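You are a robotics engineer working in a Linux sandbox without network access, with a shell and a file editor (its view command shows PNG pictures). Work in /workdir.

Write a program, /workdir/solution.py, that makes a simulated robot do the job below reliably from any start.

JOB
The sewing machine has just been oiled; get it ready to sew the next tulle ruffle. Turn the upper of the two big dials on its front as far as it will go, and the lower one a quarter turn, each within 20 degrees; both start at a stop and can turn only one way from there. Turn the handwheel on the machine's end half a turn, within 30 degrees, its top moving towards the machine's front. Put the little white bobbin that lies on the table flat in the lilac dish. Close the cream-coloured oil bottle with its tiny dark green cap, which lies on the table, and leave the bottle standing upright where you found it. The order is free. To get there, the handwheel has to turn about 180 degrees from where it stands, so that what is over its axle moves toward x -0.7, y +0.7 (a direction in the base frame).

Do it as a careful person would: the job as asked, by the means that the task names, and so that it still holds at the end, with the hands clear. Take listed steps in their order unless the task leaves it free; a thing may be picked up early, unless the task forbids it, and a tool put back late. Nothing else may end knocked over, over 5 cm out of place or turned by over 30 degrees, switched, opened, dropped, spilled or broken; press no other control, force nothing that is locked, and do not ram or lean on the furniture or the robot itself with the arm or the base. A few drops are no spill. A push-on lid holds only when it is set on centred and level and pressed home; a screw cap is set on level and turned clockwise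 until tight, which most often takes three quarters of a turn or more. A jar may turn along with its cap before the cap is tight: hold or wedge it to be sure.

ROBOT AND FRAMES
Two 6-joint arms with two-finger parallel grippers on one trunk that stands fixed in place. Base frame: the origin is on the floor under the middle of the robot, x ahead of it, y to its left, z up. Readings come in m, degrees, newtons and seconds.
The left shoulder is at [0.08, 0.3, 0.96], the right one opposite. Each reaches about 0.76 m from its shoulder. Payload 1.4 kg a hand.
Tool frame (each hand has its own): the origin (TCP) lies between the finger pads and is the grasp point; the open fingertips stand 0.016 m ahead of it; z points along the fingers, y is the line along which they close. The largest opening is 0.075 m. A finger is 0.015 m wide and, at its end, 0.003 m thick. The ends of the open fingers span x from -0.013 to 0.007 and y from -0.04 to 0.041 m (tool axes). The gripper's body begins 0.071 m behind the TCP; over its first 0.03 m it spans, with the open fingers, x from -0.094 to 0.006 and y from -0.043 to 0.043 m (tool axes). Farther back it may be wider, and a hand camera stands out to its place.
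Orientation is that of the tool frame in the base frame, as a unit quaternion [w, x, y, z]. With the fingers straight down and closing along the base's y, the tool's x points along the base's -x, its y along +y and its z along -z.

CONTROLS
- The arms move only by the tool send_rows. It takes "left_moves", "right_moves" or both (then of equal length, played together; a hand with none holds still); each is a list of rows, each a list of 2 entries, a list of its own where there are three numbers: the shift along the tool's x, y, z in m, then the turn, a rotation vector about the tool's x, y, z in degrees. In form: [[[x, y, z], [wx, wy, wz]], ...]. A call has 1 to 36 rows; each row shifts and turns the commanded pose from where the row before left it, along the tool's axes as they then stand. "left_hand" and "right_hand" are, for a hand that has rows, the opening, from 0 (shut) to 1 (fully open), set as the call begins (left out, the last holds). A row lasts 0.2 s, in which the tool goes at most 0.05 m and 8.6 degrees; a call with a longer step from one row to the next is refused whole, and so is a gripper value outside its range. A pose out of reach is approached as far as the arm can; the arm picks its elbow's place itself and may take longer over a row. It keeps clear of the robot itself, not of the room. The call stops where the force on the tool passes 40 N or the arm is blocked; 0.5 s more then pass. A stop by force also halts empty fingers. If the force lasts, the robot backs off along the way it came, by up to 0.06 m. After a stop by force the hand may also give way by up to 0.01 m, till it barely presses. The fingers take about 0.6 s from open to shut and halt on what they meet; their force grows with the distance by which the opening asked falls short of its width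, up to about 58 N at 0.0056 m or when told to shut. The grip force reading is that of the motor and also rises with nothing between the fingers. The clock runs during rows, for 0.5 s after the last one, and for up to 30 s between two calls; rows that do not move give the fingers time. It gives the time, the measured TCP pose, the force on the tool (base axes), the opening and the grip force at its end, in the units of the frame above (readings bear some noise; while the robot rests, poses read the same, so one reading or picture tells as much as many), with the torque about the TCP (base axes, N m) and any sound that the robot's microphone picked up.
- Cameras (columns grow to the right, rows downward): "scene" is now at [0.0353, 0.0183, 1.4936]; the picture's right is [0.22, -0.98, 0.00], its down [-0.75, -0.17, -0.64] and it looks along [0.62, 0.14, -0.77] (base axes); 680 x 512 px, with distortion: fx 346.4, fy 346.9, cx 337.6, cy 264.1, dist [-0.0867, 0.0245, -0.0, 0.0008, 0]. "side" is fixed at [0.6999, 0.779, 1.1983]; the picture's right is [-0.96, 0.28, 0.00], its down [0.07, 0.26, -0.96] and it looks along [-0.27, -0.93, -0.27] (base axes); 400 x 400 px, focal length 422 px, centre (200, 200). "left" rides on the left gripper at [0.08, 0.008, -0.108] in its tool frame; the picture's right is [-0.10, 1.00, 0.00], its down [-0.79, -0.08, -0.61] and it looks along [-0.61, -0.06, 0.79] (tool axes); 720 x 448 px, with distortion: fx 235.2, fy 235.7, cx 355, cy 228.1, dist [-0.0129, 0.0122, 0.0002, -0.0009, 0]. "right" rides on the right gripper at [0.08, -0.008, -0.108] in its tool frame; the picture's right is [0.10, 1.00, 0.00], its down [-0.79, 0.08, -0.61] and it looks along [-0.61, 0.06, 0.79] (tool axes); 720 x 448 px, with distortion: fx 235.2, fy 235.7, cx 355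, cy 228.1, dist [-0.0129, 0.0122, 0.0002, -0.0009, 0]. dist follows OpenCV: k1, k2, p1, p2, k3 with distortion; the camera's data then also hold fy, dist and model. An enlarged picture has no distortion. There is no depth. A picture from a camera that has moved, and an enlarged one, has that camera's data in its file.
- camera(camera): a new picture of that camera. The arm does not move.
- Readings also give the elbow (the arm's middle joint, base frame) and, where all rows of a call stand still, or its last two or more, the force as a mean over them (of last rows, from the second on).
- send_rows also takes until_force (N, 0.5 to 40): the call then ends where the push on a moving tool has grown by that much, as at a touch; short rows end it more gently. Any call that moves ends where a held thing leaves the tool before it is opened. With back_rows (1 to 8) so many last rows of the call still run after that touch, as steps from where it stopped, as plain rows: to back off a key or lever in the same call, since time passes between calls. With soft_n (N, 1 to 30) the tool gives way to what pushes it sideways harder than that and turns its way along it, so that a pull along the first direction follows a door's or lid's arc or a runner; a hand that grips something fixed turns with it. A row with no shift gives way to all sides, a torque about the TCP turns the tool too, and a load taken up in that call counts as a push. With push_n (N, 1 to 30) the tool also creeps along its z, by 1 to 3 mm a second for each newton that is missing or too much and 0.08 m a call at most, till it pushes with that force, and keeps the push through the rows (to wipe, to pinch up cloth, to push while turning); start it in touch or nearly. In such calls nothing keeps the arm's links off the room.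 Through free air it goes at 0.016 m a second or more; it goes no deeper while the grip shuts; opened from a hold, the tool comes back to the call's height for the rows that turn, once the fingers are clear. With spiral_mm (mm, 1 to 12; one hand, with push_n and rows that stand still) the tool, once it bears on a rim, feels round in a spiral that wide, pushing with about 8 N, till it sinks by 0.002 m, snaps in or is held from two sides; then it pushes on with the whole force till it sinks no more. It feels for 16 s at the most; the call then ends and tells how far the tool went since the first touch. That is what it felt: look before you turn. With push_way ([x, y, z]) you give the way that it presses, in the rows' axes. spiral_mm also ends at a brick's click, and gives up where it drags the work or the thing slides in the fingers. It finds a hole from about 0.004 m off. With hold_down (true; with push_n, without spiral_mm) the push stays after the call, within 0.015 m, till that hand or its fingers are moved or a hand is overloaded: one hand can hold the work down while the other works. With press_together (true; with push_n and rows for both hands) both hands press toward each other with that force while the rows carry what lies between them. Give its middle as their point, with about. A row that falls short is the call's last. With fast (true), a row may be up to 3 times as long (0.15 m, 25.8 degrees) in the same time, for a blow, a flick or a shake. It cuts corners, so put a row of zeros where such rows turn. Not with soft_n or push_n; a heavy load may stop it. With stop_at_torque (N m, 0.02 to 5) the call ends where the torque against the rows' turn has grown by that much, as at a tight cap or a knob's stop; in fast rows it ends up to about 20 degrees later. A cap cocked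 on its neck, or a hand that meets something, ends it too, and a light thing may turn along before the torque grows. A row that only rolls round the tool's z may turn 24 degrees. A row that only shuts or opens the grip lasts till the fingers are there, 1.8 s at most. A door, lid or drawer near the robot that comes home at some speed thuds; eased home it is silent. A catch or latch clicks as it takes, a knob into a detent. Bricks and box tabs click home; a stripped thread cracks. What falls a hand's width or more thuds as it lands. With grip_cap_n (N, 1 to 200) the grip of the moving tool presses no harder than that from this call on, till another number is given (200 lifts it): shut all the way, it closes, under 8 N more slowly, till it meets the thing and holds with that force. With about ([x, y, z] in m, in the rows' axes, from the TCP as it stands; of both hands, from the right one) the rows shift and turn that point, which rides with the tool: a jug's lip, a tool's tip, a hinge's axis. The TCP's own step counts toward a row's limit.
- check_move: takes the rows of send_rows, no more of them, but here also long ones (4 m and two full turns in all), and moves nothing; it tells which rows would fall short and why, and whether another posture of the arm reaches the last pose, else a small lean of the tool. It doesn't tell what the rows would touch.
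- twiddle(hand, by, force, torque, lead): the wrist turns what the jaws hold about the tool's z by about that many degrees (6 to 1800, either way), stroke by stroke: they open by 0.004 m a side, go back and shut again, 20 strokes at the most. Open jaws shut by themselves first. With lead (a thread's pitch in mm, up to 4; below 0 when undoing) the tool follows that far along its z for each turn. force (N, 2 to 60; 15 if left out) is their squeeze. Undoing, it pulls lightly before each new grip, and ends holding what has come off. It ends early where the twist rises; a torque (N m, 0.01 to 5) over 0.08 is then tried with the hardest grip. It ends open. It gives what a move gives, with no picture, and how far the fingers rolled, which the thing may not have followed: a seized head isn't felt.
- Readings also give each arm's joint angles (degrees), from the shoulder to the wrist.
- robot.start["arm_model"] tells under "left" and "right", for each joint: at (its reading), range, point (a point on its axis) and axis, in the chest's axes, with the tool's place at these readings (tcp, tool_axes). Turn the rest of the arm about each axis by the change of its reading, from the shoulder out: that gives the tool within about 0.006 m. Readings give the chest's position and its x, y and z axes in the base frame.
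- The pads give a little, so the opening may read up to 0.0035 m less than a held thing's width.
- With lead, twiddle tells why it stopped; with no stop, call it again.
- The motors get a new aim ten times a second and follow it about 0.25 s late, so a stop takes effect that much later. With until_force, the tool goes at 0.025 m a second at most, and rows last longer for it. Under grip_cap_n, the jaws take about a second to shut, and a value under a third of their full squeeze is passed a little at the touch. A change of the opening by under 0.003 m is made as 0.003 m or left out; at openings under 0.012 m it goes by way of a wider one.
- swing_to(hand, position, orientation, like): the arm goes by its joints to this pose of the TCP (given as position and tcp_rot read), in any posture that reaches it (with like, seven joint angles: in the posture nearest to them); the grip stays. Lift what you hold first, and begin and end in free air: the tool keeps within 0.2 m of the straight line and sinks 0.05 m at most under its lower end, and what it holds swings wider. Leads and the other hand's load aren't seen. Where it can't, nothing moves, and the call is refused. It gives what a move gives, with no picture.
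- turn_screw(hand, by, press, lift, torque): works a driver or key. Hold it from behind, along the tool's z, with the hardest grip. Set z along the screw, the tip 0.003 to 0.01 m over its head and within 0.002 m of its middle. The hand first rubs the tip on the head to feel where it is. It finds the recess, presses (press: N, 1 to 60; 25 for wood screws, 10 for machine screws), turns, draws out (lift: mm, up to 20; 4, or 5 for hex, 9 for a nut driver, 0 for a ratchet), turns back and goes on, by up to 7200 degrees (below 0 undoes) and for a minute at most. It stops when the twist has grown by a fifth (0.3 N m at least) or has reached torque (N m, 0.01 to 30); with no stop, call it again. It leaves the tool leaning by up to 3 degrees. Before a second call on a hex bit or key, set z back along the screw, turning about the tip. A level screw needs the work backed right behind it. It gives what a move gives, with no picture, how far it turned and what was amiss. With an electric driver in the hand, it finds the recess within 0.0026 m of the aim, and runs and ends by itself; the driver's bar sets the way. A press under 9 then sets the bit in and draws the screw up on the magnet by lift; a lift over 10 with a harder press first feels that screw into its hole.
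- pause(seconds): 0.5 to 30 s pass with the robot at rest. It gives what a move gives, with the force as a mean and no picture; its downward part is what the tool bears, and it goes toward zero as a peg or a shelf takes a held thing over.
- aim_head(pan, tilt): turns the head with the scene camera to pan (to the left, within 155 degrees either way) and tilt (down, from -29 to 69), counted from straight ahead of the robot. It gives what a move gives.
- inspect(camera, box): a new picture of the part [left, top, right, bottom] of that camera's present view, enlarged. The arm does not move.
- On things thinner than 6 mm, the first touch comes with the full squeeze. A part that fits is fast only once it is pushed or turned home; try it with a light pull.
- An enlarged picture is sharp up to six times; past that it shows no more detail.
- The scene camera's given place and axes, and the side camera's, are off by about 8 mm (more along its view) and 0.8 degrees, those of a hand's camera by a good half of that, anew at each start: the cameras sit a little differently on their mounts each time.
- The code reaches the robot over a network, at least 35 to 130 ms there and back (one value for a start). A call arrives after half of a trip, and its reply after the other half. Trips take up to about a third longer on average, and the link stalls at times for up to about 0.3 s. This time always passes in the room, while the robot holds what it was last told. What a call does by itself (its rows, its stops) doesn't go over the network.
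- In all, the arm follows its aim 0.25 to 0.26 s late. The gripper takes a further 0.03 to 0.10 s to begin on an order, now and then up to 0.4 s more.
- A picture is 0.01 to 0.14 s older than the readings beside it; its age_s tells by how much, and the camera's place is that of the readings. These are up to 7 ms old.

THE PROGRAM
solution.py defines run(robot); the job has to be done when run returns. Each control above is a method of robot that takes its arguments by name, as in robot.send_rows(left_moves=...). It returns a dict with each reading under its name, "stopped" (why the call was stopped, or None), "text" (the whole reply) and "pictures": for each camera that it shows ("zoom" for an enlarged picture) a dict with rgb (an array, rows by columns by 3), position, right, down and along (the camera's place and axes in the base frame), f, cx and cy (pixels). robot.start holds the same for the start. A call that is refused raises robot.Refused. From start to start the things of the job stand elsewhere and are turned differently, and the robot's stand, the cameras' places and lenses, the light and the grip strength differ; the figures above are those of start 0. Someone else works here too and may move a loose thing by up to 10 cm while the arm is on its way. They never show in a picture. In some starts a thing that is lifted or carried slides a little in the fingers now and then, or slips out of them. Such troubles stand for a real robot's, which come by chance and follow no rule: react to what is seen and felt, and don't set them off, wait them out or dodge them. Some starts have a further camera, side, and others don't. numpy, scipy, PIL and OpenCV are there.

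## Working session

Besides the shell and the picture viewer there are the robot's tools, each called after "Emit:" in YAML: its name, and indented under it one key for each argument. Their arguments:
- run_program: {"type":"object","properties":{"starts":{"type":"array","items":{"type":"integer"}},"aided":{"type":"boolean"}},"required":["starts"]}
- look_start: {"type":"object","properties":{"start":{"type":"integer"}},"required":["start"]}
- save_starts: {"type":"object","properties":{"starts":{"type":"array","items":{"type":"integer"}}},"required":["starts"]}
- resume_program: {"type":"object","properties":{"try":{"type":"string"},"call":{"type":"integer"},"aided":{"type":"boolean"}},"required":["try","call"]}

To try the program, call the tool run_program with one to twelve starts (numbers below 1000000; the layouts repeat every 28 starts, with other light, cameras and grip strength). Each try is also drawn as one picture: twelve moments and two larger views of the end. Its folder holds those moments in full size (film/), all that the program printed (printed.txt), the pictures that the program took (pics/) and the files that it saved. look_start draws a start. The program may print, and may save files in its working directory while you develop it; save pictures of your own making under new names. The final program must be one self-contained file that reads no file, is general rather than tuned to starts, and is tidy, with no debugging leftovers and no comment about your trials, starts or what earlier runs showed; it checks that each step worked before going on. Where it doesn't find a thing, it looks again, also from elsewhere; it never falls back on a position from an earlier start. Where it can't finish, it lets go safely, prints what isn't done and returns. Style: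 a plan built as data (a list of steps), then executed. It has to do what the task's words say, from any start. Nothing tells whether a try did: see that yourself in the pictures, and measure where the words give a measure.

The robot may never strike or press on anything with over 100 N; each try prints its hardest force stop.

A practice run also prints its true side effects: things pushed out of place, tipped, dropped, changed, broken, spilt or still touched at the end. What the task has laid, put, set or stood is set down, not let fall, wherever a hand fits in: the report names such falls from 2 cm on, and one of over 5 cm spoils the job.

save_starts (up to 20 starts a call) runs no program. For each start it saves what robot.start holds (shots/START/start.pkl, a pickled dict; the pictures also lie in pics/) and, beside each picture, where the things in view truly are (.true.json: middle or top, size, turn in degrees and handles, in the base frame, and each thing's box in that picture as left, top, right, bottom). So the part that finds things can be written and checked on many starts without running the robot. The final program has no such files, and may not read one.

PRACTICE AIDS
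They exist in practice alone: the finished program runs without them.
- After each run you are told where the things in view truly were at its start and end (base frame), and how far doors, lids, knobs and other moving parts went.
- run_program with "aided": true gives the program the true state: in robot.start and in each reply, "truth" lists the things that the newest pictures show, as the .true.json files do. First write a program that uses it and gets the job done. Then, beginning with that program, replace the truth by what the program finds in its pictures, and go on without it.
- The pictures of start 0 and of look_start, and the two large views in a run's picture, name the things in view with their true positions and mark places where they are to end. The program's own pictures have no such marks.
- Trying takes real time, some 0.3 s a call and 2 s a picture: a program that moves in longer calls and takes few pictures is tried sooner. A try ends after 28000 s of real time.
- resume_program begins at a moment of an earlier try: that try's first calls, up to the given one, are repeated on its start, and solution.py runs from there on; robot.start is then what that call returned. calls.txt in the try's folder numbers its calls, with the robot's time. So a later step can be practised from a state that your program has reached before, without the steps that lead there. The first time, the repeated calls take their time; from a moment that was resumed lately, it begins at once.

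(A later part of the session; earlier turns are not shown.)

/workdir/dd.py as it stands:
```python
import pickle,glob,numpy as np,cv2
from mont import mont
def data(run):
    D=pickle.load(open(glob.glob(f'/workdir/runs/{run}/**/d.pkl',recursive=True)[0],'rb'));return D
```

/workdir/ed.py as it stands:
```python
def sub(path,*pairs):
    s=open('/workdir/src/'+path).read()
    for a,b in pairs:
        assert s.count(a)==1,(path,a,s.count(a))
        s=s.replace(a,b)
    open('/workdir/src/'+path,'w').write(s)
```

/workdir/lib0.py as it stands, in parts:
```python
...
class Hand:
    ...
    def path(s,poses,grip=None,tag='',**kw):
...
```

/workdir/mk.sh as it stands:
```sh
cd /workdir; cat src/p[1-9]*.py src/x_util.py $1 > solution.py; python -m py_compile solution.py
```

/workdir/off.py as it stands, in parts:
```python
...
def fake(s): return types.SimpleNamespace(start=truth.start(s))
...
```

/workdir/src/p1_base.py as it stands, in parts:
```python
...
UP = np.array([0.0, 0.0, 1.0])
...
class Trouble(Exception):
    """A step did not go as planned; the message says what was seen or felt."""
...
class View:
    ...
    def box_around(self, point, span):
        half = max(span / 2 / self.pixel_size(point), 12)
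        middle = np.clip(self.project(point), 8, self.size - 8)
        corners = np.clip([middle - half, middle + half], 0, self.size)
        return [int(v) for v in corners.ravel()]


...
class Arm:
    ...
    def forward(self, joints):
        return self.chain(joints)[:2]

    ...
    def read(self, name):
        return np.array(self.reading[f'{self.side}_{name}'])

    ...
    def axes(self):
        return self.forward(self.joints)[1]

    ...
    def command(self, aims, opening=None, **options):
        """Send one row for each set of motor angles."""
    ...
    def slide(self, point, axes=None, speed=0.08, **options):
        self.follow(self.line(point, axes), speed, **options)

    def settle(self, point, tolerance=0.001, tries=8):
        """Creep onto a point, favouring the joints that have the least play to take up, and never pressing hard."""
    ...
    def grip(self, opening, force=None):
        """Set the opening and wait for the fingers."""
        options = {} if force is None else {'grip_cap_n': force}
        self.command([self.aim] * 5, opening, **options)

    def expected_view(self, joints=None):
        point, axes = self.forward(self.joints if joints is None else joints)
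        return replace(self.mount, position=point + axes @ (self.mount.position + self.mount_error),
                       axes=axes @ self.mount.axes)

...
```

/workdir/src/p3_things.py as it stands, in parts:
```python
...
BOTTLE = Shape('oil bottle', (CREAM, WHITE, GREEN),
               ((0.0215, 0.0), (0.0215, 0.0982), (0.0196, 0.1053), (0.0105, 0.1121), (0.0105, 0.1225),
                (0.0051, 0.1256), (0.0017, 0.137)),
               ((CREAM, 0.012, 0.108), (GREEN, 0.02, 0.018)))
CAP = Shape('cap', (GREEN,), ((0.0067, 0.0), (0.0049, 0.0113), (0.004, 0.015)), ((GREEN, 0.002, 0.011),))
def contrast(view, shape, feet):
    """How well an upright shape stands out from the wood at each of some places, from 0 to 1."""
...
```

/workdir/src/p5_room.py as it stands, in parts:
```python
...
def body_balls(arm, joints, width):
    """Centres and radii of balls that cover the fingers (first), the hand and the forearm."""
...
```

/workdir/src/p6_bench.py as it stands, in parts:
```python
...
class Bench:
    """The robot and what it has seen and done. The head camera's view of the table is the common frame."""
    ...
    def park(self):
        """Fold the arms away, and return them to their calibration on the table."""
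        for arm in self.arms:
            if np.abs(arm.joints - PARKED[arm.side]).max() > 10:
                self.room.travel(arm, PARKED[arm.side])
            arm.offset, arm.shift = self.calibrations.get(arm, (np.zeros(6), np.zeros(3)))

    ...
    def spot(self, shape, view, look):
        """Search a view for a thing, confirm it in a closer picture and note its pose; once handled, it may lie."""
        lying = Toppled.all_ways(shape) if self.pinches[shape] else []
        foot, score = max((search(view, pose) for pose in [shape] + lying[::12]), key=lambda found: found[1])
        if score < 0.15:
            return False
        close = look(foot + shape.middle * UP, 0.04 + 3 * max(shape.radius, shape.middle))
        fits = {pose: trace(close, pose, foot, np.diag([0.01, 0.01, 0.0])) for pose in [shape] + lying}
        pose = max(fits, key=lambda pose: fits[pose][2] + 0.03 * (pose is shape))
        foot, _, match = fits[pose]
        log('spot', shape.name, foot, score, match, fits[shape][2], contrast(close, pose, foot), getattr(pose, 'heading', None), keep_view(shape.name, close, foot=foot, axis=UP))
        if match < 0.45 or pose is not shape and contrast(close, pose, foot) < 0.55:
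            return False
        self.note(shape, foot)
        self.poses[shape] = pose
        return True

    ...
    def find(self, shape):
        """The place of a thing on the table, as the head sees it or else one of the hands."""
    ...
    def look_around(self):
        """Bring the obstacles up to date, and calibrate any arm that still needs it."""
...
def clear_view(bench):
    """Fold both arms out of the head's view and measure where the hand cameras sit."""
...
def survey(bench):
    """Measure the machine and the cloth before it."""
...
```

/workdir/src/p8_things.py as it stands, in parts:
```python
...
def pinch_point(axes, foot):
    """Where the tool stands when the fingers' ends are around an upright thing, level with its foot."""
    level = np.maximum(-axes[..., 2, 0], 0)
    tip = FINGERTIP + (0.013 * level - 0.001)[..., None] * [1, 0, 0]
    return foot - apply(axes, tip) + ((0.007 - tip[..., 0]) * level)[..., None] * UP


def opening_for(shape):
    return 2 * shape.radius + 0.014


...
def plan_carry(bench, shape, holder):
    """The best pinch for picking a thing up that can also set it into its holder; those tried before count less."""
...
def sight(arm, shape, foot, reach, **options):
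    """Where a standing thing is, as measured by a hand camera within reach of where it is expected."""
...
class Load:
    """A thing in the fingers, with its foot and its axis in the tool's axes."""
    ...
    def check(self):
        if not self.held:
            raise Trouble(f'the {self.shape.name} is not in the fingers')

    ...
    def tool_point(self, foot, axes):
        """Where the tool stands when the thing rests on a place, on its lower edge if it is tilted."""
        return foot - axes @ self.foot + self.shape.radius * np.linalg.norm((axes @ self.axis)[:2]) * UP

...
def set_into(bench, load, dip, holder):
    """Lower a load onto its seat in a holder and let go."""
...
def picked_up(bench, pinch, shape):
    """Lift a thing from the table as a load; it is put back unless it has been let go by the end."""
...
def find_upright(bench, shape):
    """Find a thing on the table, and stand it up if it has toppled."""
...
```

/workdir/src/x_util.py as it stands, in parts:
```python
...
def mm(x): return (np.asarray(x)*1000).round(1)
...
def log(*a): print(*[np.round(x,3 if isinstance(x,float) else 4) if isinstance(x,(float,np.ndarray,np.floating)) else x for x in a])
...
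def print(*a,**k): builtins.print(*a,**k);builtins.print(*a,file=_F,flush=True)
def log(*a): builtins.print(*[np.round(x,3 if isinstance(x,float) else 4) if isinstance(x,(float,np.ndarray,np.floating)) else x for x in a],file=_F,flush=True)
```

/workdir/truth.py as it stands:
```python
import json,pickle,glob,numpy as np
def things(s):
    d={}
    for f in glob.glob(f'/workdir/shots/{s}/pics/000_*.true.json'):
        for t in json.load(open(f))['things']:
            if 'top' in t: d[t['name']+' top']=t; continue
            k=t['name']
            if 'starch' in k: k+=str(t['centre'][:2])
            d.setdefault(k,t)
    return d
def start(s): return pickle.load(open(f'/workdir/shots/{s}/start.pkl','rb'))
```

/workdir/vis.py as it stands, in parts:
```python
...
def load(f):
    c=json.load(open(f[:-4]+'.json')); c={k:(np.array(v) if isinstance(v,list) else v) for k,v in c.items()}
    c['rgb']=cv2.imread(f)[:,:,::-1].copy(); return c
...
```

```bash
cd /workdir && cat > t_rel.py <<'EOF'
import sys
exec(open('/workdir/off.py').read())
run,lo,hi=sys.argv[1],int(sys.argv[2]),int(sys.argv[3]);s=int(run.split('start')[1])
L=pickle.load(open(f'/workdir/runs/{run}/log.pkl','rb'));calls=[l.split() for l in open(f'/workdir/runs/{run}/calls.txt')]
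b=Bench(fake(s%28));A={a.side:a for a in b.arms};k=0
for c in calls:
    n=int(c[0])
    if c[-1]!='send_rows':
        if lo<=n<=hi: builtins.print(n,c[1],c[-1])
        continue
    side,a0,m0,aims,m1,F=L[k];k+=1
    if lo<=n<=hi:
        a=A[side];p0=a.forward(m0)[0];p1=a.forward(m1)[0]
        builtins.print(n,c[1],side,len(aims),'at',mm(p1),'moved',mm(p1-p0),'aim-at',mm(a.forward(aims[-1])[0]-p1),'F',F,'dq',(m1-m0).round(2),'lag',(aims[-1]-m1).round(2))
EOF
python t_rel.py 049_start612040 300 335
```

```text
300 495.9 right 3 at [659.1 -82.2 773.3] moved [-0.  -0.3 -0.1] aim-at [-1.7  0.1 -5.2] F [ 0.4 -0.6  0.2] dq [-0.03  0.01 -0.03  0.08 -0.01  0.  ] lag [ 0.06  0.58 -0.28  0.3  -0.05 -0.03]
301 497.0 right 3 at [656.4 -83.1 769.7] moved [-2.7 -0.9 -3.6] aim-at [-1.3  0.6 -4.8] F [ 3.7  1.7 -0.9] dq [0.03 0.02 0.5  0.09 0.02 0.02] lag [ 0.07  0.67 -0.53  0.41 -0.14 -0.05]
302 497.1 inspect
303 500.1 right 5 at [656.3 -82.9 769.4] moved [-0.1  0.2 -0.3] aim-at [-1.2  0.4 -4.5] F [-1.  -1.   0.7] dq [ 0.02  0.04 -0.02 -0.    0.    0.  ] lag [ 0.05  0.62 -0.5   0.42 -0.14 -0.06]
304 502.5 right 9 at [590.4 -79.2 792.5] moved [-65.9   3.7  23.2] aim-at [2.1 2.5 9.1] F [ 6.   2.1 -2.1] dq [  3.48 -15.81  25.21  -7.62   2.19   2.51] lag [ 0.22 -0.92  0.1  -0.25  0.45  0.44]
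305 503.4 swing_to
306 504.7 right 3 at [583.4 -87.1 794.4] moved [-6.5 -6.4  3.9] aim-at [-0.2  0.8  6.6] F [ 4.4  3.2 -1.1] dq [ 0.04 -1.56  1.67  0.58  0.11 -4.1 ] lag [ 0.09 -1.07  0.75 -0.43 -0.03 -0.29]
307 506.9 right 8 at [424.9 -15.9 937.4] moved [-158.5   71.2  143.1] aim-at [-1.6 -1.1  2.6] F [ 1.5  0.7 -1. ] dq [ 11.1  -38.61  27.8    3.99 -20.82 -16.2 ] lag [-0.14 -0.64  0.18  0.4  -0.55 -0.36]
308 506.9 inspect
309 509.1 right 6 at [419.7 -18.7 919. ] moved [ -5.2  -2.8 -18.4] aim-at [-2.4  0.8 -6.3] F [0.6 0.7 1.5] dq [ 0.07  0.39  4.02 -4.38 -0.18  0.  ] lag [ 0.24  0.59  0.43 -0.4  -0.04  0.2 ]
310 509.1 inspect
311 509.3 inspect
312 510.6 right 3 at [417.8 -19.4 908.4] moved [ -1.9  -0.7 -10.6] aim-at [-1.   2.5 -2.9] F [-2.1 -2.2 -0.2] dq [ 0.05  1.01  0.85 -1.01 -0.1  -0.01] lag [ 0.25  0.46  0.11 -0.53 -0.14  0.21]
313 511.8 right 3 at [418.7 -17.2 910.6] moved [0.9 2.2 2.2] aim-at [2.1 3.3 4.7] F [-1.4 -1.9 -1.8] dq [ 0.08 -0.01 -0.26 -0.19 -0.12  0.2 ] lag [ 0.18 -0.11 -0.44 -0.37  0.07 -0.  ]
314 513.0 right 3 at [419.6 -19.6 910.8] moved [ 0.9 -2.4  0.2] aim-at [2.8 1.6 7.3] F [ 0.9  0.3 -1.9] dq [-0.09 -0.06 -0.11  0.41  0.61  0.01] lag [-0.17 -0.54 -0.44 -0.14 -0.32 -0.03]
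315 514.1 right 3 at [419.1 -17.1 911.7] moved [-0.5  2.5  0.9] aim-at [1.7 2.9 7.4] F [ 0.2  0.3 -2.4] dq [ 0.14  0.02 -0.09 -0.2  -0.4  -0.02] lag [ 0.12 -0.55 -0.44 -0.1  -0.06  0.01]
316 517.1 right 12 at [420.8 -18.1 898.3] moved [  1.7  -1.  -13.4] aim-at [-1.9 -1.7 -7.8] F [-0.4  0.3  1.8] dq [-0.19  1.33  2.07 -3.92  0.09 -0.06] lag [ 0.12  0.68  0.64 -0.53  0.32 -0.14]
317 518.6 right 5 at [420.8 -18.2 898.2] moved [-0.  -0.1 -0.1] aim-at [-1.9 -1.6 -7.7] F [-0.7  0.2  2.1] dq [-0.01  0.    0.01  0.    0.   -0.  ] lag [ 0.13  0.67  0.63 -0.53  0.32 -0.14]
318 518.7 inspect
319 518.9 inspect
320 520.9 right 5 at [420.2 -18.6 896.6] moved [-0.6 -0.4 -1.6] aim-at [-1.4 -1.2 -6.1] F [-0.6 -0.5  1.5] dq [ 0.01  0.06  0.34 -0.37 -0.   -0.03] lag [ 0.12  0.62  0.29 -0.16  0.33 -0.11]
321 523.3 right 9 at [419.2 -18.7 943.9] moved [-1.  -0.1 47.3] aim-at [1.6 0.9 8.2] F [ 3.   1.5 -3.4] dq [ 0.11 -4.43 -6.39 11.02  0.1  -0.08] lag [ 0.01 -0.63 -0.67  0.45  0.1  -0.03]
322 524.0 swing_to
323 527.0 right 12 at [ 413.5 -359.6 1107.2] moved [  -5.5 -340.4  164.3] aim-at [-0.6 -1.4 -0.2] F [0.4 1.  1. ] dq [-48.35 -46.08  32.53 -28.73  -2.8   -2.48] lag [-0.26 -0.14  0.55 -0.86 -0.03 -0.  ]
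324 529.3 right 5 at [ 413.4 -360.1 1107.1] moved [-0.1 -0.5 -0.1] aim-at [-0.6 -1.  -0.2] F [2.  0.5 1.9] dq [-0.12 -0.01  0.15 -0.28 -0.1  -0.02] lag [-0.13 -0.14  0.4  -0.58  0.08  0.02]
325 530.0 swing_to
326 534.6 right 20 at [431.8 -14.2 921.3] moved [  18.3  345.7 -185.7] aim-at [-1.8  2.4 -2.9] F [-5.6 -4.3 -2.7] dq [ 42.08  78.94 -87.09  98.23   0.38 107.29] lag [ 0.37  0.25  0.22 -0.2  -0.01  0.41]
327 534.7 inspect
328 536.9 swing_to
329 541.5 right 20 at [ 414.2 -360.8 1106.3] moved [ -18.6 -346.2  185.2] aim-at [-1.4 -0.3  0.6] F [1.8 0.8 1.8] dq [ -42.17  -78.66   86.94  -98.06   -0.48 -107.01] lag [-0.01 -0.44  0.51 -0.58  0.07 -0.3 ]
330 541.5 camera
331 541.5 inspect
332 545.2 inspect
333 545.5 inspect
334 545.7 inspect
335 545.9 inspect
```

```bash
cd /workdir && ls shots | tr '\n' ' ' && python - <<'EOF'
import pickle,numpy as np
L=pickle.load(open('runs/049_start612040/log.pkl','rb'));calls=[l.split() for l in open('runs/049_start612040/calls.txt')]
R=dict(zip([int(c[0]) for c in calls if c[-1]=='send_rows'],L))
pickle.dump({k:R[k] for k in (320,321,323)},open('/tmp/rel.pkl','wb'))
open('exp5.py','w').write('''
def run(robot):
    import types
    R=%r
    st=pickle.load(open('/workdir/shots/16/start.pkl','rb'));b=Bench(types.SimpleNamespace(start=st));b.robot=robot
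    A=b.arms[1];A.robot,A.reading=robot,robot.start;A.aim=np.array(R[320][0])
    P=A.point+A.axes@np.array([.007,0,.015])
    def show(t):
        r=robot.inspect(camera='right',box=A.expected_view().box_around(P,.06));print(t,mm(A.point),A.width,A.reading['text'].split('\\n')[-1][:60],[(x['name'],x['centre'],x['tilt']) for x in r.get('truth',[]) if 'oil' in x['name']])
    show('start')
    A.command(np.array(R[320][1]),opening_for(CAP)-.004);show('open')
    for a in R[321][1]:
        A.command([np.array(a)]);show('lift')
'''%{k:(R[k][1].tolist(),R[k][3].tolist()) for k in (320,321)})
EOF
sh mk.sh exp5.py
```

```text
0 1 10 11 12 13 14 15 16 17 18 19 2 20 21 22 23 24 25 26 27 28 29 3 30 31 32 33 34 35 36 37 38 39 4 5 6 7 8 9 
```

Emit:
resume_program:
  try: "049_start612040"
  call: 319
  aided: true

```text
start 612040: the program ran to its end; ended at 528 s after 21 calls; force stops 0; side effects: none; picture: runs/050_start612040/film.png
truly, at the start (base frame, m): stitch length dial middle [0.772, 0.103, 0.971], turned to 0.0 degrees (shut 0.0, open 180.0); stitch pattern dial middle [0.77, 0.101, 0.873], turned to 0.0 degrees (shut 0.0, open 180.0); handwheel middle [0.769, -0.012, 0.964], turned to 0.0 degrees (shut 0.0, open 360.0); wound bobbin middle [0.494, 0.068, 0.756], turned 160.0 degrees; lilac dish top [0.464, 0.165, 0.754], turned 23.0 degrees; machine oil bottle middle [0.425, -0.018, 0.818], turned -140.0 degrees; lilac dish middle [0.464, 0.165, 0.761], turned 23.0 degrees; starch spray bottle middle [0.627, -0.172, 0.865], turned 173.0 degrees; starch spray trigger middle [0.63, -0.15, 0.94], turned to -0.0 degrees (shut 0.0, open 22.0); gathered tulle ruffle middle [0.681, 0.338, 0.78], its own corners [[0.586, 0.308, 0.751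], [0.715, 0.427, 0.786], [0.722, 0.435, 0.812], [0.605, 0.328, 0.816]], 44% lying open; starch spray bottle middle [0.709, -0.169, 0.865], turned 177.0 degrees; starch spray trigger middle [0.71, -0.148, 0.94], turned to -0.0 degrees (shut 0.0, open 22.0); sewing machine plug middle [0.272, 0.06, 0.668], turned -45.0 degrees; oil bottle cap middle [0.665, -0.085, 0.757], turned -135.0 degrees; flowered saucer middle [0.639, 0.029, 0.764], turned -135.0 degrees; power switch middle [0.746, 0.027, 0.861], turned to 14.0 degrees (shut -14.0, open 14.0)
truly, at the end (base frame, m): stitch length dial middle [0.772, 0.103, 0.971], turned to 180.0 degrees (shut 0.0, open 180.0); stitch pattern dial middle [0.77, 0.101, 0.873], turned to 90.0 degrees (shut 0.0, open 180.0); handwheel middle [0.769, -0.012, 0.964], turned to 182.1 degrees (shut 0.0, open 360.0); wound bobbin middle [0.463, 0.163, 0.76], turned 171.0 degrees; lilac dish top [0.464, 0.165, 0.754], turned 23.0 degrees; machine oil bottle middle [0.425, -0.018, 0.818], turned -140.0 degrees; oil bottle cap middle [0.425, -0.017, 0.884], turned -86.0 degrees; starch spray trigger middle [0.63, -0.15, 0.94], turned to -0.0 degrees (shut 0.0, open 22.0); lilac dish middle [0.464, 0.165, 0.761], turned 23.0 degrees; starch spray bottle middle [0.627, -0.172, 0.865], turned 173.0 degrees; sewing pin middle [0.625, 0.033, 0.757], turned -178.0 degrees; sewing pin middle [0.623, 0.024, 0.757], turned -3.0 degrees; sewing pin middle [0.623, 0.03, 0.758], turned 38.0 degrees; sewing pin middle [0.624, 0.04, 0.758], turned -124.0 degrees; sewing pin middle [0.627, 0.031, 0.757], turned -178.0 degrees; sewing pin middle [0.634, 0.015, 0.757], turned -165.0 degrees
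truly, parts that move: stitch length dial turns from 0 (shut) to 180 (open) degrees: 0 at the start, 0 to 180 on the way, 180 at the end; stitch pattern dial turns from 0 (shut) to 180 (open) degrees: 0 at the start, 0 to 90.5 on the way, 90 at the end; handwheel turns from 0 (shut) to 360 (open) degrees: 0 at the start, 0 to 182.1 on the way, 182.1 at the end; starch spray trigger turns from 0 (shut) to 22 (open) degrees: -0 at the start, -0 to -0 on the way, -0 at the end; starch spray trigger turns from 0 (shut) to 22 (open) degrees: -0 at the start, -0 to -0 on the way, -0 at the end; power switch turns from -14 (shut) to 14 (open) degrees: 14 at the start, 14 to 14 on the way, 14 at the end; starch spray trigger turns from 0 (shut) to 22 (open) degrees: -0 at the start, -0 to -0 on the way, -0 at the end; bobbin winder slides from 0 (shut) to 8 (open) mm: 0 at the start, 0 to 0 on the way, 0 at the end
start [421. -18. 898.] 0.0116 2.58 times; it has an f, cx and cy of its own [('machine oil bottle', [0.425, -0.018, 0.819], 0), ('oil bottle cap', [0.423, -0.019, 0.887], 4)]
open [420.3 -18.4 896.7] 0.0238 head pan, tilt: [5.0, 58.1] [('machine oil bottle', [0.425, -0.018, 0.818], 0), ('oil bottle cap', [0.425, -0.017, 0.884], 0)]
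lift [418.6 -18.8 895.6] 0.0238 head pan, tilt: [5.0, 58.1] [('machine oil bottle', [0.425, -0.018, 0.818], 0), ('oil bottle cap', [0.425, -0.017, 0.884], 0)]
lift [418.1 -19.2 896.1] 0.0238 head pan, tilt: [5.0, 58.1] [('machine oil bottle', [0.425, -0.018, 0.818], 0), ('oil bottle cap', [0.425, -0.017, 0.884], 0)]
lift [420.1 -18.9 904.2] 0.0238 head pan, tilt: [5.0, 58.1] [('machine oil bottle', [0.425, -0.018, 0.818], 0), ('oil bottle cap', [0.425, -0.017, 0.884], 0)]
lift [419.9 -17.6 914.1] 0.0238 head pan, tilt: [5.0, 58.1] [('machine oil bottle', [0.425, -0.018, 0.818], 0), ('oil bottle cap', [0.425, -0.017, 0.884], 0)]
lift [420.2 -18.  922.4] 0.0238 head pan, tilt: [5.0, 58.1] [('machine oil bottle', [0.425, -0.018, 0.818], 0), ('oil bottle cap', [0.425, -0.017, 0.884], 0)]
lift [419.6 -18.3 931.3] 0.0238 head pan, tilt: [5.0, 58.1] [('machine oil bottle', [0.425, -0.018, 0.818], 0), ('oil bottle cap', [0.425, -0.017, 0.884], 0)]
lift [419.8 -18.4 939.8] 0.0238 head pan, tilt: [5.0, 58.1] [('machine oil bottle', [0.425, -0.018, 0.818], 0), ('oil bottle cap', [0.425, -0.017, 0.884], 0)]
lift [420.9 -17.6 943.2] 0.0238 head pan, tilt: [5.0, 58.1] [('machine oil bottle', [0.425, -0.018, 0.818], 0), ('oil bottle cap', [0.425, -0.017, 0.884], 0)]
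lift [420.5 -18.1 944.2] 0.0238 head pan, tilt: [5.0, 58.1] [('machine oil bottle', [0.425, -0.018, 0.818], 0), ('oil bottle cap', [0.425, -0.017, 0.884], 0)]
```

```bash
cd /workdir && python - <<'EOF'
import pickle,numpy as np
R=pickle.load(open('/tmp/rel.pkl','rb'))
open('exp5.py','w').write('''
def run(robot):
    import types
    R=%r
    st=pickle.load(open('/workdir/shots/16/start.pkl','rb'));b=Bench(types.SimpleNamespace(start=st));b.robot=robot
    A=b.arms[1];A.robot,A.reading=robot,robot.start;A.aim=np.array(R[323][0])
    def show(t):
        r=robot.camera(camera='scene');r2=robot.camera(camera='right');print(t,mm(A.point),A.width,[(x['name'][-6:],x['centre'],x['tilt']) for x in r.get('truth',[])+r2.get('truth',[]) if 'oil' in x['name']][:3])
    show('start')
    for a in R[323][1][:6]:
        A.command([np.array(a)]);show('park')
'''%{k:(R[k][1].tolist(),R[k][3].tolist()) for k in (323,)})
EOF
sh mk.sh exp5.py
cat > /tmp/t.py <<'EOF'
exec(open('/workdir/off.py').read())
R=pickle.load(open('/tmp/rel.pkl','rb'));b=Bench(fake(16));A=b.arms[1]
side,a0,m0,aims,m1,F=R[323];path=np.vstack([a0,aims]);path=np.concatenate([np.linspace(a,c,4,endpoint=False) for a,c in zip(path,path[1:])])[:20]
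p,ax=A.forward(R[320][2]);cap=p+ax@np.array([.0081,0,.0142])+.008*UP;builtins.print(cap)
for q in path:
    c,r=body_balls(A,q,.0238);d=np.linalg.norm(c-cap,axis=1)-r;builtins.print(mm(A.forward(q)[0]),d.argmin(),mm(d.min()))
EOF
python /tmp/t.py
```

```text
[ 0.4251 -0.0152  0.8907]
[419.2 -18.7 943.9] 0 42.4
[421.5 -22.5 946.2] 1 43.5
[423.7 -26.3 948.5] 1 45.0
[425.8 -30.1 950.9] 1 46.9
[427.9 -34.  953.2] 1 49.2
[432.  -41.9 957.8] 1 54.8
[435.8 -49.8 962.4] 1 61.6
[439.4 -57.8 966.9] 1 69.0
[442.7 -65.9 971.5] 1 77.0
[445.9 -74.2 976. ] 1 85.5
[448.9 -82.6 980.5] 1 94.2
[451.6 -91.  985. ] 1 103.1
[454.1 -99.5 989.4] 1 112.2
[ 456.4 -108.1  993.9] 1 121.5
[ 458.5 -116.8  998.3] 1 130.9
[ 460.3 -125.6 1002.7] 1 140.3
[ 461.8 -134.3 1007. ] 1 149.7
[ 463.2 -143.2 1011.3] 1 159.3
[ 464.2 -152.1 1015.6] 1 168.8
[ 465.1 -161.  1019.9] 1 178.4
```

Emit:
resume_program:
  try: "049_start612040"
  call: 322
  aided: true

```text
start 612040: the program ran to its end; ended at 529 s after 20 calls; force stops 0; side effects: oil bottle/cap tipped; picture: runs/051_start612040/film.png
truly, at the start (base frame, m): stitch length dial middle [0.772, 0.103, 0.971], turned to 0.0 degrees (shut 0.0, open 180.0); stitch pattern dial middle [0.77, 0.101, 0.873], turned to 0.0 degrees (shut 0.0, open 180.0); handwheel middle [0.769, -0.012, 0.964], turned to 0.0 degrees (shut 0.0, open 360.0); wound bobbin middle [0.494, 0.068, 0.756], turned 160.0 degrees; lilac dish top [0.464, 0.165, 0.754], turned 23.0 degrees; machine oil bottle middle [0.425, -0.018, 0.818], turned -140.0 degrees; lilac dish middle [0.464, 0.165, 0.761], turned 23.0 degrees; starch spray bottle middle [0.627, -0.172, 0.865], turned 173.0 degrees; starch spray trigger middle [0.63, -0.15, 0.94],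 turned to -0.0 degrees (shut 0.0, open 22.0); gathered tulle ruffle middle [0.681, 0.338, 0.78], its own corners [[0.586, 0.308, 0.751], [0.715, 0.427, 0.786], [0.722, 0.435, 0.812], [0.605, 0.328, 0.816]], 44% lying open; starch spray bottle middle [0.709, -0.169, 0.865], turned 177.0 degrees; starch spray trigger middle [0.71, -0.148, 0.94], turned to -0.0 degrees (shut 0.0, open 22.0); sewing machine plug middle [0.272, 0.06, 0.668], turned -45.0 degrees; oil bottle cap middle [0.665, -0.085, 0.757], turned -135.0 degrees; flowered saucer middle [0.639, 0.029, 0.764], turned -135.0 degrees; power switch middle [0.746, 0.027, 0.861], turned to 14.0 degrees (shut -14.0, open 14.0)
truly, at the end (base frame, m): stitch length dial middle [0.772, 0.103, 0.971], turned to 180.0 degrees (shut 0.0, open 180.0); stitch pattern dial middle [0.77, 0.101, 0.873], turned to 90.0 degrees (shut 0.0, open 180.0); handwheel middle [0.769, -0.012, 0.964], turned to 182.1 degrees (shut 0.0, open 360.0); wound bobbin middle [0.463, 0.163, 0.76], turned 171.0 degrees; lilac dish top [0.464, 0.165, 0.754], turned 23.0 degrees; machine oil bottle middle [0.425, -0.017, 0.818], turned -139.0 degrees; starch spray trigger middle [0.63, -0.15, 0.94], turned to -0.0 degrees (shut 0.0, open 22.0); starch spray bottle middle [0.627, -0.172, 0.865], turned 173.0 degrees; starch spray trigger middle [0.71, -0.148, 0.94], turned to -0.0 degrees (shut 0.0, open 22.0); starch spray bottle middle [0.709, -0.169, 0.865], turned 177.0 degrees; oil bottle cap middle [0.546, 0.011, 0.755], turned -89.0 degrees; flowered saucer middle [0.639, 0.029, 0.764], turned -135.0 degrees; power switch middle [0.746, 0.027, 0.861], turned to 14.0 degrees (shut -14.0, open 14.0); bobbin winder middle [0.782, 0.05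, 1.029], slid to 0.0 (shut 0.0, open 0.008); winder shaft middle [0.791, 0.041, 1.03], turned to 0.0 degrees (shut 0.0, open 360.0)
truly, parts that move: stitch length dial turns from 0 (shut) to 180 (open) degrees: 0 at the start, 0 to 180 on the way, 180 at the end; stitch pattern dial turns from 0 (shut) to 180 (open) degrees: 0 at the start, 0 to 90 on the way, 90 at the end; handwheel turns from 0 (shut) to 360 (open) degrees: 0 at the start, 0 to 182.1 on the way, 182.1 at the end; starch spray trigger turns from 0 (shut) to 22 (open) degrees: -0 at the start, -0 to -0 on the way, -0 at the end; starch spray trigger turns from 0 (shut) to 22 (open) degrees: -0 at the start, -0 to -0 on the way, -0 at the end; power switch turns from -14 (shut) to 14 (open) degrees: 14 at the start, 14 to 14 on the way, 14 at the end; bobbin winder slides from 0 (shut) to 8 (open) mm: 0 at the start, 0 to 0 on the way, 0 at the end; winder shaft turns from 0 (shut) to 360 (open) degrees: 0 at the start, 0 to 0 on the way, 0 at the end
start [418.9 -19.  942.9] 0.0238 [('bottle', [0.425, -0.017, 0.818], 0), ('le cap', [0.546, 0.011, 0.755], 98), ('bottle', [0.425, -0.017, 0.818], 0)]
park [426.8 -31.9 949.3] 0.0238 [('bottle', [0.425, -0.017, 0.818], 0), ('le cap', [0.546, 0.011, 0.755], 98), ('bottle', [0.425, -0.017, 0.818], 0)]
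park [443.7 -63.9 968.2] 0.0238 [('bottle', [0.425, -0.017, 0.818], 0), ('le cap', [0.546, 0.011, 0.755], 98), ('bottle', [0.425, -0.017, 0.818], 0)]
park [455.7 -97.  988.3] 0.0238 [('bottle', [0.425, -0.017, 0.818], 0), ('le cap', [0.546, 0.011, 0.755], 98), ('bottle', [0.425, -0.017, 0.818], 0)]
park [ 463.3 -131.6 1004.8] 0.0238 [('bottle', [0.425, -0.017, 0.818], 0), ('le cap', [0.546, 0.011, 0.755], 98), ('bottle', [0.425, -0.017, 0.818], 0)]
park [ 466.  -168.2 1023.1] 0.0238 [('bottle', [0.425, -0.017, 0.818], 0), ('le cap', [0.546, 0.011, 0.755], 98), ('bottle', [0.425, -0.017, 0.818], 0)]
park [ 465.8 -203.4 1037.7] 0.0238 [('bottle', [0.425, -0.017, 0.818], 0), ('le cap', [0.546, 0.011, 0.755], 98), ('bottle', [0.425, -0.017, 0.818], 0)]
```

```bash
cd /workdir && python - <<'EOF'
import pickle,numpy as np
R=pickle.load(open('/tmp/rel.pkl','rb'))
open('exp5.py','w').write('''
def run(robot):
    import types
    R=%r
    st=pickle.load(open('/workdir/shots/16/start.pkl','rb'));b=Bench(types.SimpleNamespace(start=st));b.robot=robot
    A=b.arms[1];A.robot,A.reading=robot,robot.start;A.aim=np.array(R[321][0])
    print(robot.start['text'][:900])
    P=A.point+A.axes@np.array([.007,0,.015])
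    def show(t):
        r=robot.inspect(camera='right',box=A.expected_view().box_around(P,.06));print(t,mm(A.point),A.width,[(x['name'][-6:],x['centre'],x['tilt']) for x in r.get('truth',[]) if 'oil' in x['name']])
    show('start')
    A.command(np.array(R[321][1][:4]));show('lift')
    A.command(np.array(R[321][1][4:]));show('lift')
'''%{k:(R[k][1].tolist(),R[k][3].tolist()) for k in (321,)})
EOF
sh mk.sh exp5.py
```

```text
(no output)
```

Emit:
resume_program:
  try: "049_start612040"
  call: 320
  aided: true

```text
start 612040: the program ran to its end; ended at 524 s after 5 calls; force stops 0; side effects: oil bottle/cap tipped; picture: runs/052_start612040/film.png
truly, at the start (base frame, m): stitch length dial middle [0.772, 0.103, 0.971], turned to 0.0 degrees (shut 0.0, open 180.0); stitch pattern dial middle [0.77, 0.101, 0.873], turned to 0.0 degrees (shut 0.0, open 180.0); handwheel middle [0.769, -0.012, 0.964], turned to 0.0 degrees (shut 0.0, open 360.0); wound bobbin middle [0.494, 0.068, 0.756], turned 160.0 degrees; lilac dish top [0.464, 0.165, 0.754], turned 23.0 degrees; machine oil bottle middle [0.425, -0.018, 0.818], turned -140.0 degrees; lilac dish middle [0.464, 0.165, 0.761], turned 23.0 degrees; starch spray bottle middle [0.627, -0.172, 0.865], turned 173.0 degrees; starch spray trigger middle [0.63, -0.15, 0.94], turned to -0.0 degrees (shut 0.0, open 22.0); gathered tulle ruffle middle [0.681, 0.338, 0.78], its own corners [[0.586, 0.308, 0.751], [0.715, 0.427, 0.786], [0.722, 0.435, 0.812], [0.605, 0.328, 0.816]], 44% lying open; starch spray bottle middle [0.709, -0.169, 0.865], turned 177.0 degrees; starch spray trigger middle [0.71, -0.148, 0.94], turned to -0.0 degrees (shut 0.0, open 22.0); sewing machine plug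 middle [0.272, 0.06, 0.668], turned -45.0 degrees; oil bottle cap middle [0.665, -0.085, 0.757], turned -135.0 degrees; flowered saucer middle [0.639, 0.029, 0.764], turned -135.0 degrees; power switch middle [0.746, 0.027, 0.861], turned to 14.0 degrees (shut -14.0, open 14.0)
truly, at the end (base frame, m): stitch length dial middle [0.772, 0.103, 0.971], turned to 180.0 degrees (shut 0.0, open 180.0); stitch pattern dial middle [0.77, 0.101, 0.873], turned to 90.0 degrees (shut 0.0, open 180.0); handwheel middle [0.769, -0.012, 0.964], turned to 182.1 degrees (shut 0.0, open 360.0); wound bobbin middle [0.463, 0.163, 0.76], turned 171.0 degrees; lilac dish top [0.464, 0.165, 0.754], turned 23.0 degrees; machine oil bottle middle [0.425, -0.017, 0.818], turned -139.0 degrees; oil bottle cap middle [0.546, 0.011, 0.755], turned -89.0 degrees; starch spray trigger middle [0.63, -0.15, 0.94], turned to -0.0 degrees (shut 0.0, open 22.0); lilac dish middle [0.464, 0.165, 0.761], turned 23.0 degrees; starch spray bottle middle [0.627, -0.172, 0.865], turned 173.0 degrees; sewing pin middle [0.625, 0.033, 0.757], turned -178.0 degrees; sewing pin middle [0.623, 0.024, 0.757], turned -3.0 degrees; sewing pin middle [0.623, 0.03, 0.758], turned 38.0 degrees; sewing pin middle [0.624, 0.04, 0.758], turned -124.0 degrees; sewing pin middle [0.627, 0.031, 0.757], turned -178.0 degrees; sewing pin middle [0.634, 0.015, 0.757], turned -165.0 degrees
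truly, parts that move: stitch length dial turns from 0 (shut) to 180 (open) degrees: 0 at the start, 0 to 180 on the way, 180 at the end; stitch pattern dial turns from 0 (shut) to 180 (open) degrees: 0 at the start, 0 to 90 on the way, 90 at the end; handwheel turns from 0 (shut) to 360 (open) degrees: 0 at the start, 0 to 182.1 on the way, 182.1 at the end; starch spray trigger turns from 0 (shut) to 22 (open) degrees: -0 at the start, -0 to -0 on the way, -0 at the end; starch spray trigger turns from 0 (shut) to 22 (open) degrees: -0 at the start, -0 to -0 on the way, -0 at the end; power switch turns from -14 (shut) to 14 (open) degrees: 14 at the start, 14 to 14 on the way, 14 at the end; bobbin winder slides from 0 (shut) to 8 (open) mm: 0 at the start, 0 to 0 on the way, 0 at the end; starch spray trigger turns from 0 (shut) to 22 (open) degrees: -0 at the start, -0 to -0 on the way, -0 at the end
time_s: 520.9
left_position: [0.2949, 0.5685, 1.0969]
left_tcp_rot: [0.647, -0.307, 0.646, 0.263]
left_wrist_force: [0.4, 0.7, 0.4]
left_mean force: [1.04, 0.66, 0.44]
left_wrist_torque: [-0.04, 0.02, 0.01]
left_gripper_width: 0.0304
left_grasp_force: 0.1
left_joint angles: [-50.7, -35.4, 0.0, 145.6, -18.9, 86.9, 3.2]
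left_elbow: [-0.0241, 0.197, 1.1752]
right_position: [0.4205, -0.0184, 0.8968]
right_tcp_rot: [0.391, -0.279, 0.868, 0.123]
right_wrist_force: [1.1, -0.2, 1.9]
right_mean force: [0.14, 0.29, 2.28]
right_wrist_torque: [-0.01, 0.01, -0.01]
right_gripper_width: 0.0238
right_grasp_force: 0.0
right_joint angles: [38.8, 15.1, 0.0, 118.6, -2.0, 92.7, 2.0]
right_elbow: [0.1292, -0.244, 1.215]
right joints allow a turn about the tool's z of: [120.0, -120.0]
chest position: [0.0001, -0.0, 0.96]
chest axes: [[1.0, 0.0, 0.0], [0.0, 1.0, 0.0], [0.0, 0.0, 1.0]]
head pan, tilt: [5.0, 58.1
start [420.5 -18.4 896.8] 0.0238 [('bottle', [0.425, -0.017, 0.818], 0), ('le cap', [0.546, 0.011, 0.755], 98)]
lift [420.6 -18.4 913. ] 0.0238 [('bottle', [0.425, -0.017, 0.818], 0), ('le cap', [0.546, 0.011, 0.755], 98)]
lift [419.7 -18.1 944. ] 0.0238 [('bottle', [0.425, -0.017, 0.818], 0), ('le cap', [0.546, 0.011, 0.755], 98)]
```

```bash
cd /workdir && python - <<'EOF'
from ed import sub
sub('p6_bench.py',("if match < 0.45 or pose is not shape and contrast(close, pose, foot) < 0.55:","if match < 0.45 or pose is not shape and match + contrast(close, pose, foot) < 0.95:"))
EOF
cat > exp6.py <<'EOF'

def oil(arm, p):
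    r = arm.robot.inspect(camera=arm.side, box=arm.expected_view().box_around(p, .08))
    T = {x['name']: x for x in r.get('truth', []) if 'top' not in x}
    c, o = T.get('oil bottle cap'), T.get('machine oil bottle')
    if not c or not o: return None
    return mm(np.array(c['centre']) - np.array(o['centre']) - [0, 0, .066]), c['tilt'], o['tilt']

def run(robot):
    b = Bench(robot)
    clear_view(b); survey(b); b.look_around(); b.park()
    rng = np.random.default_rng(int(abs(robot.start['left_position'][0]) * 1e4)); n = 0
    for trial in range(5):
        try:
            b.park(); b.look_around(); b.find(BOTTLE); find_upright(b, CAP); pinch = plan_carry(b, CAP, BOTTLE)
            with picked_up(b, pinch, CAP) as load: set_into(b, load, pinch.dip, BOTTLE)
            arm = pinch.arm; axes = arm.axes; foot = load.arm.point + axes @ load.foot - .05 * UP
            while n < 36:
                n += 1
                foot = sight(arm, CAP, foot, .012)
                arm.slide(pinch_point(axes, foot) + .002 * UP, axes, .02); arm.settle(pinch_point(axes, foot) + .002 * UP, .0015, 3)
                foot = sight(arm, CAP, foot, .008)
                arm.grip(0, 12); load = Load(arm, CAP, foot); load.check()
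                a = rng.uniform(0, 7); off = rng.uniform(.001, .003) * np.array([np.cos(a), np.sin(a), 0]); gap = [-0.001, .003][n % 2]
                arm.slide(load.tool_point(foot + .016 * UP, axes), axes, .03); arm.settle(load.tool_point(foot + off + .016 * UP, axes), .001, 4)
                arm.slide(load.tool_point(foot + off + gap * UP, axes), axes, .015); arm.grip(0)
                miss = arm.point - load.tool_point(foot, arm.axes); before = oil(arm, foot); p = arm.point
                if miss[2] > .008:
                    log('CYCLE high', mm(gap), mm(miss), before); arm.slide(load.tool_point(foot + .016 * UP, axes), axes, .03); arm.settle(load.tool_point(foot + .016 * UP, axes), .001, 4)
                    arm.slide(load.tool_point(foot + .003 * UP, axes), axes, .015); arm.grip(opening_for(CAP) - .004); continue
                arm.grip(opening_for(CAP) - .004); after = oil(arm, foot)
                log('CYCLE', mm(gap), mm(miss), before, '->', after, 'sank', mm(arm.point - p)[2])
                if after is None or after[0][2] < -20:
                    arm.slide(arm.point + .05 * UP); raise Trouble('popped')
            arm.slide(arm.point + .05 * UP); return
        except Trouble as t:
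            log('TROUBLE', t)
            with suppress(Trouble): arm.grip(opening_for(CAP)); arm.slide(arm.point + .04 * UP)
EOF
sh mk.sh exp6.py
```

```text
(no output)
```

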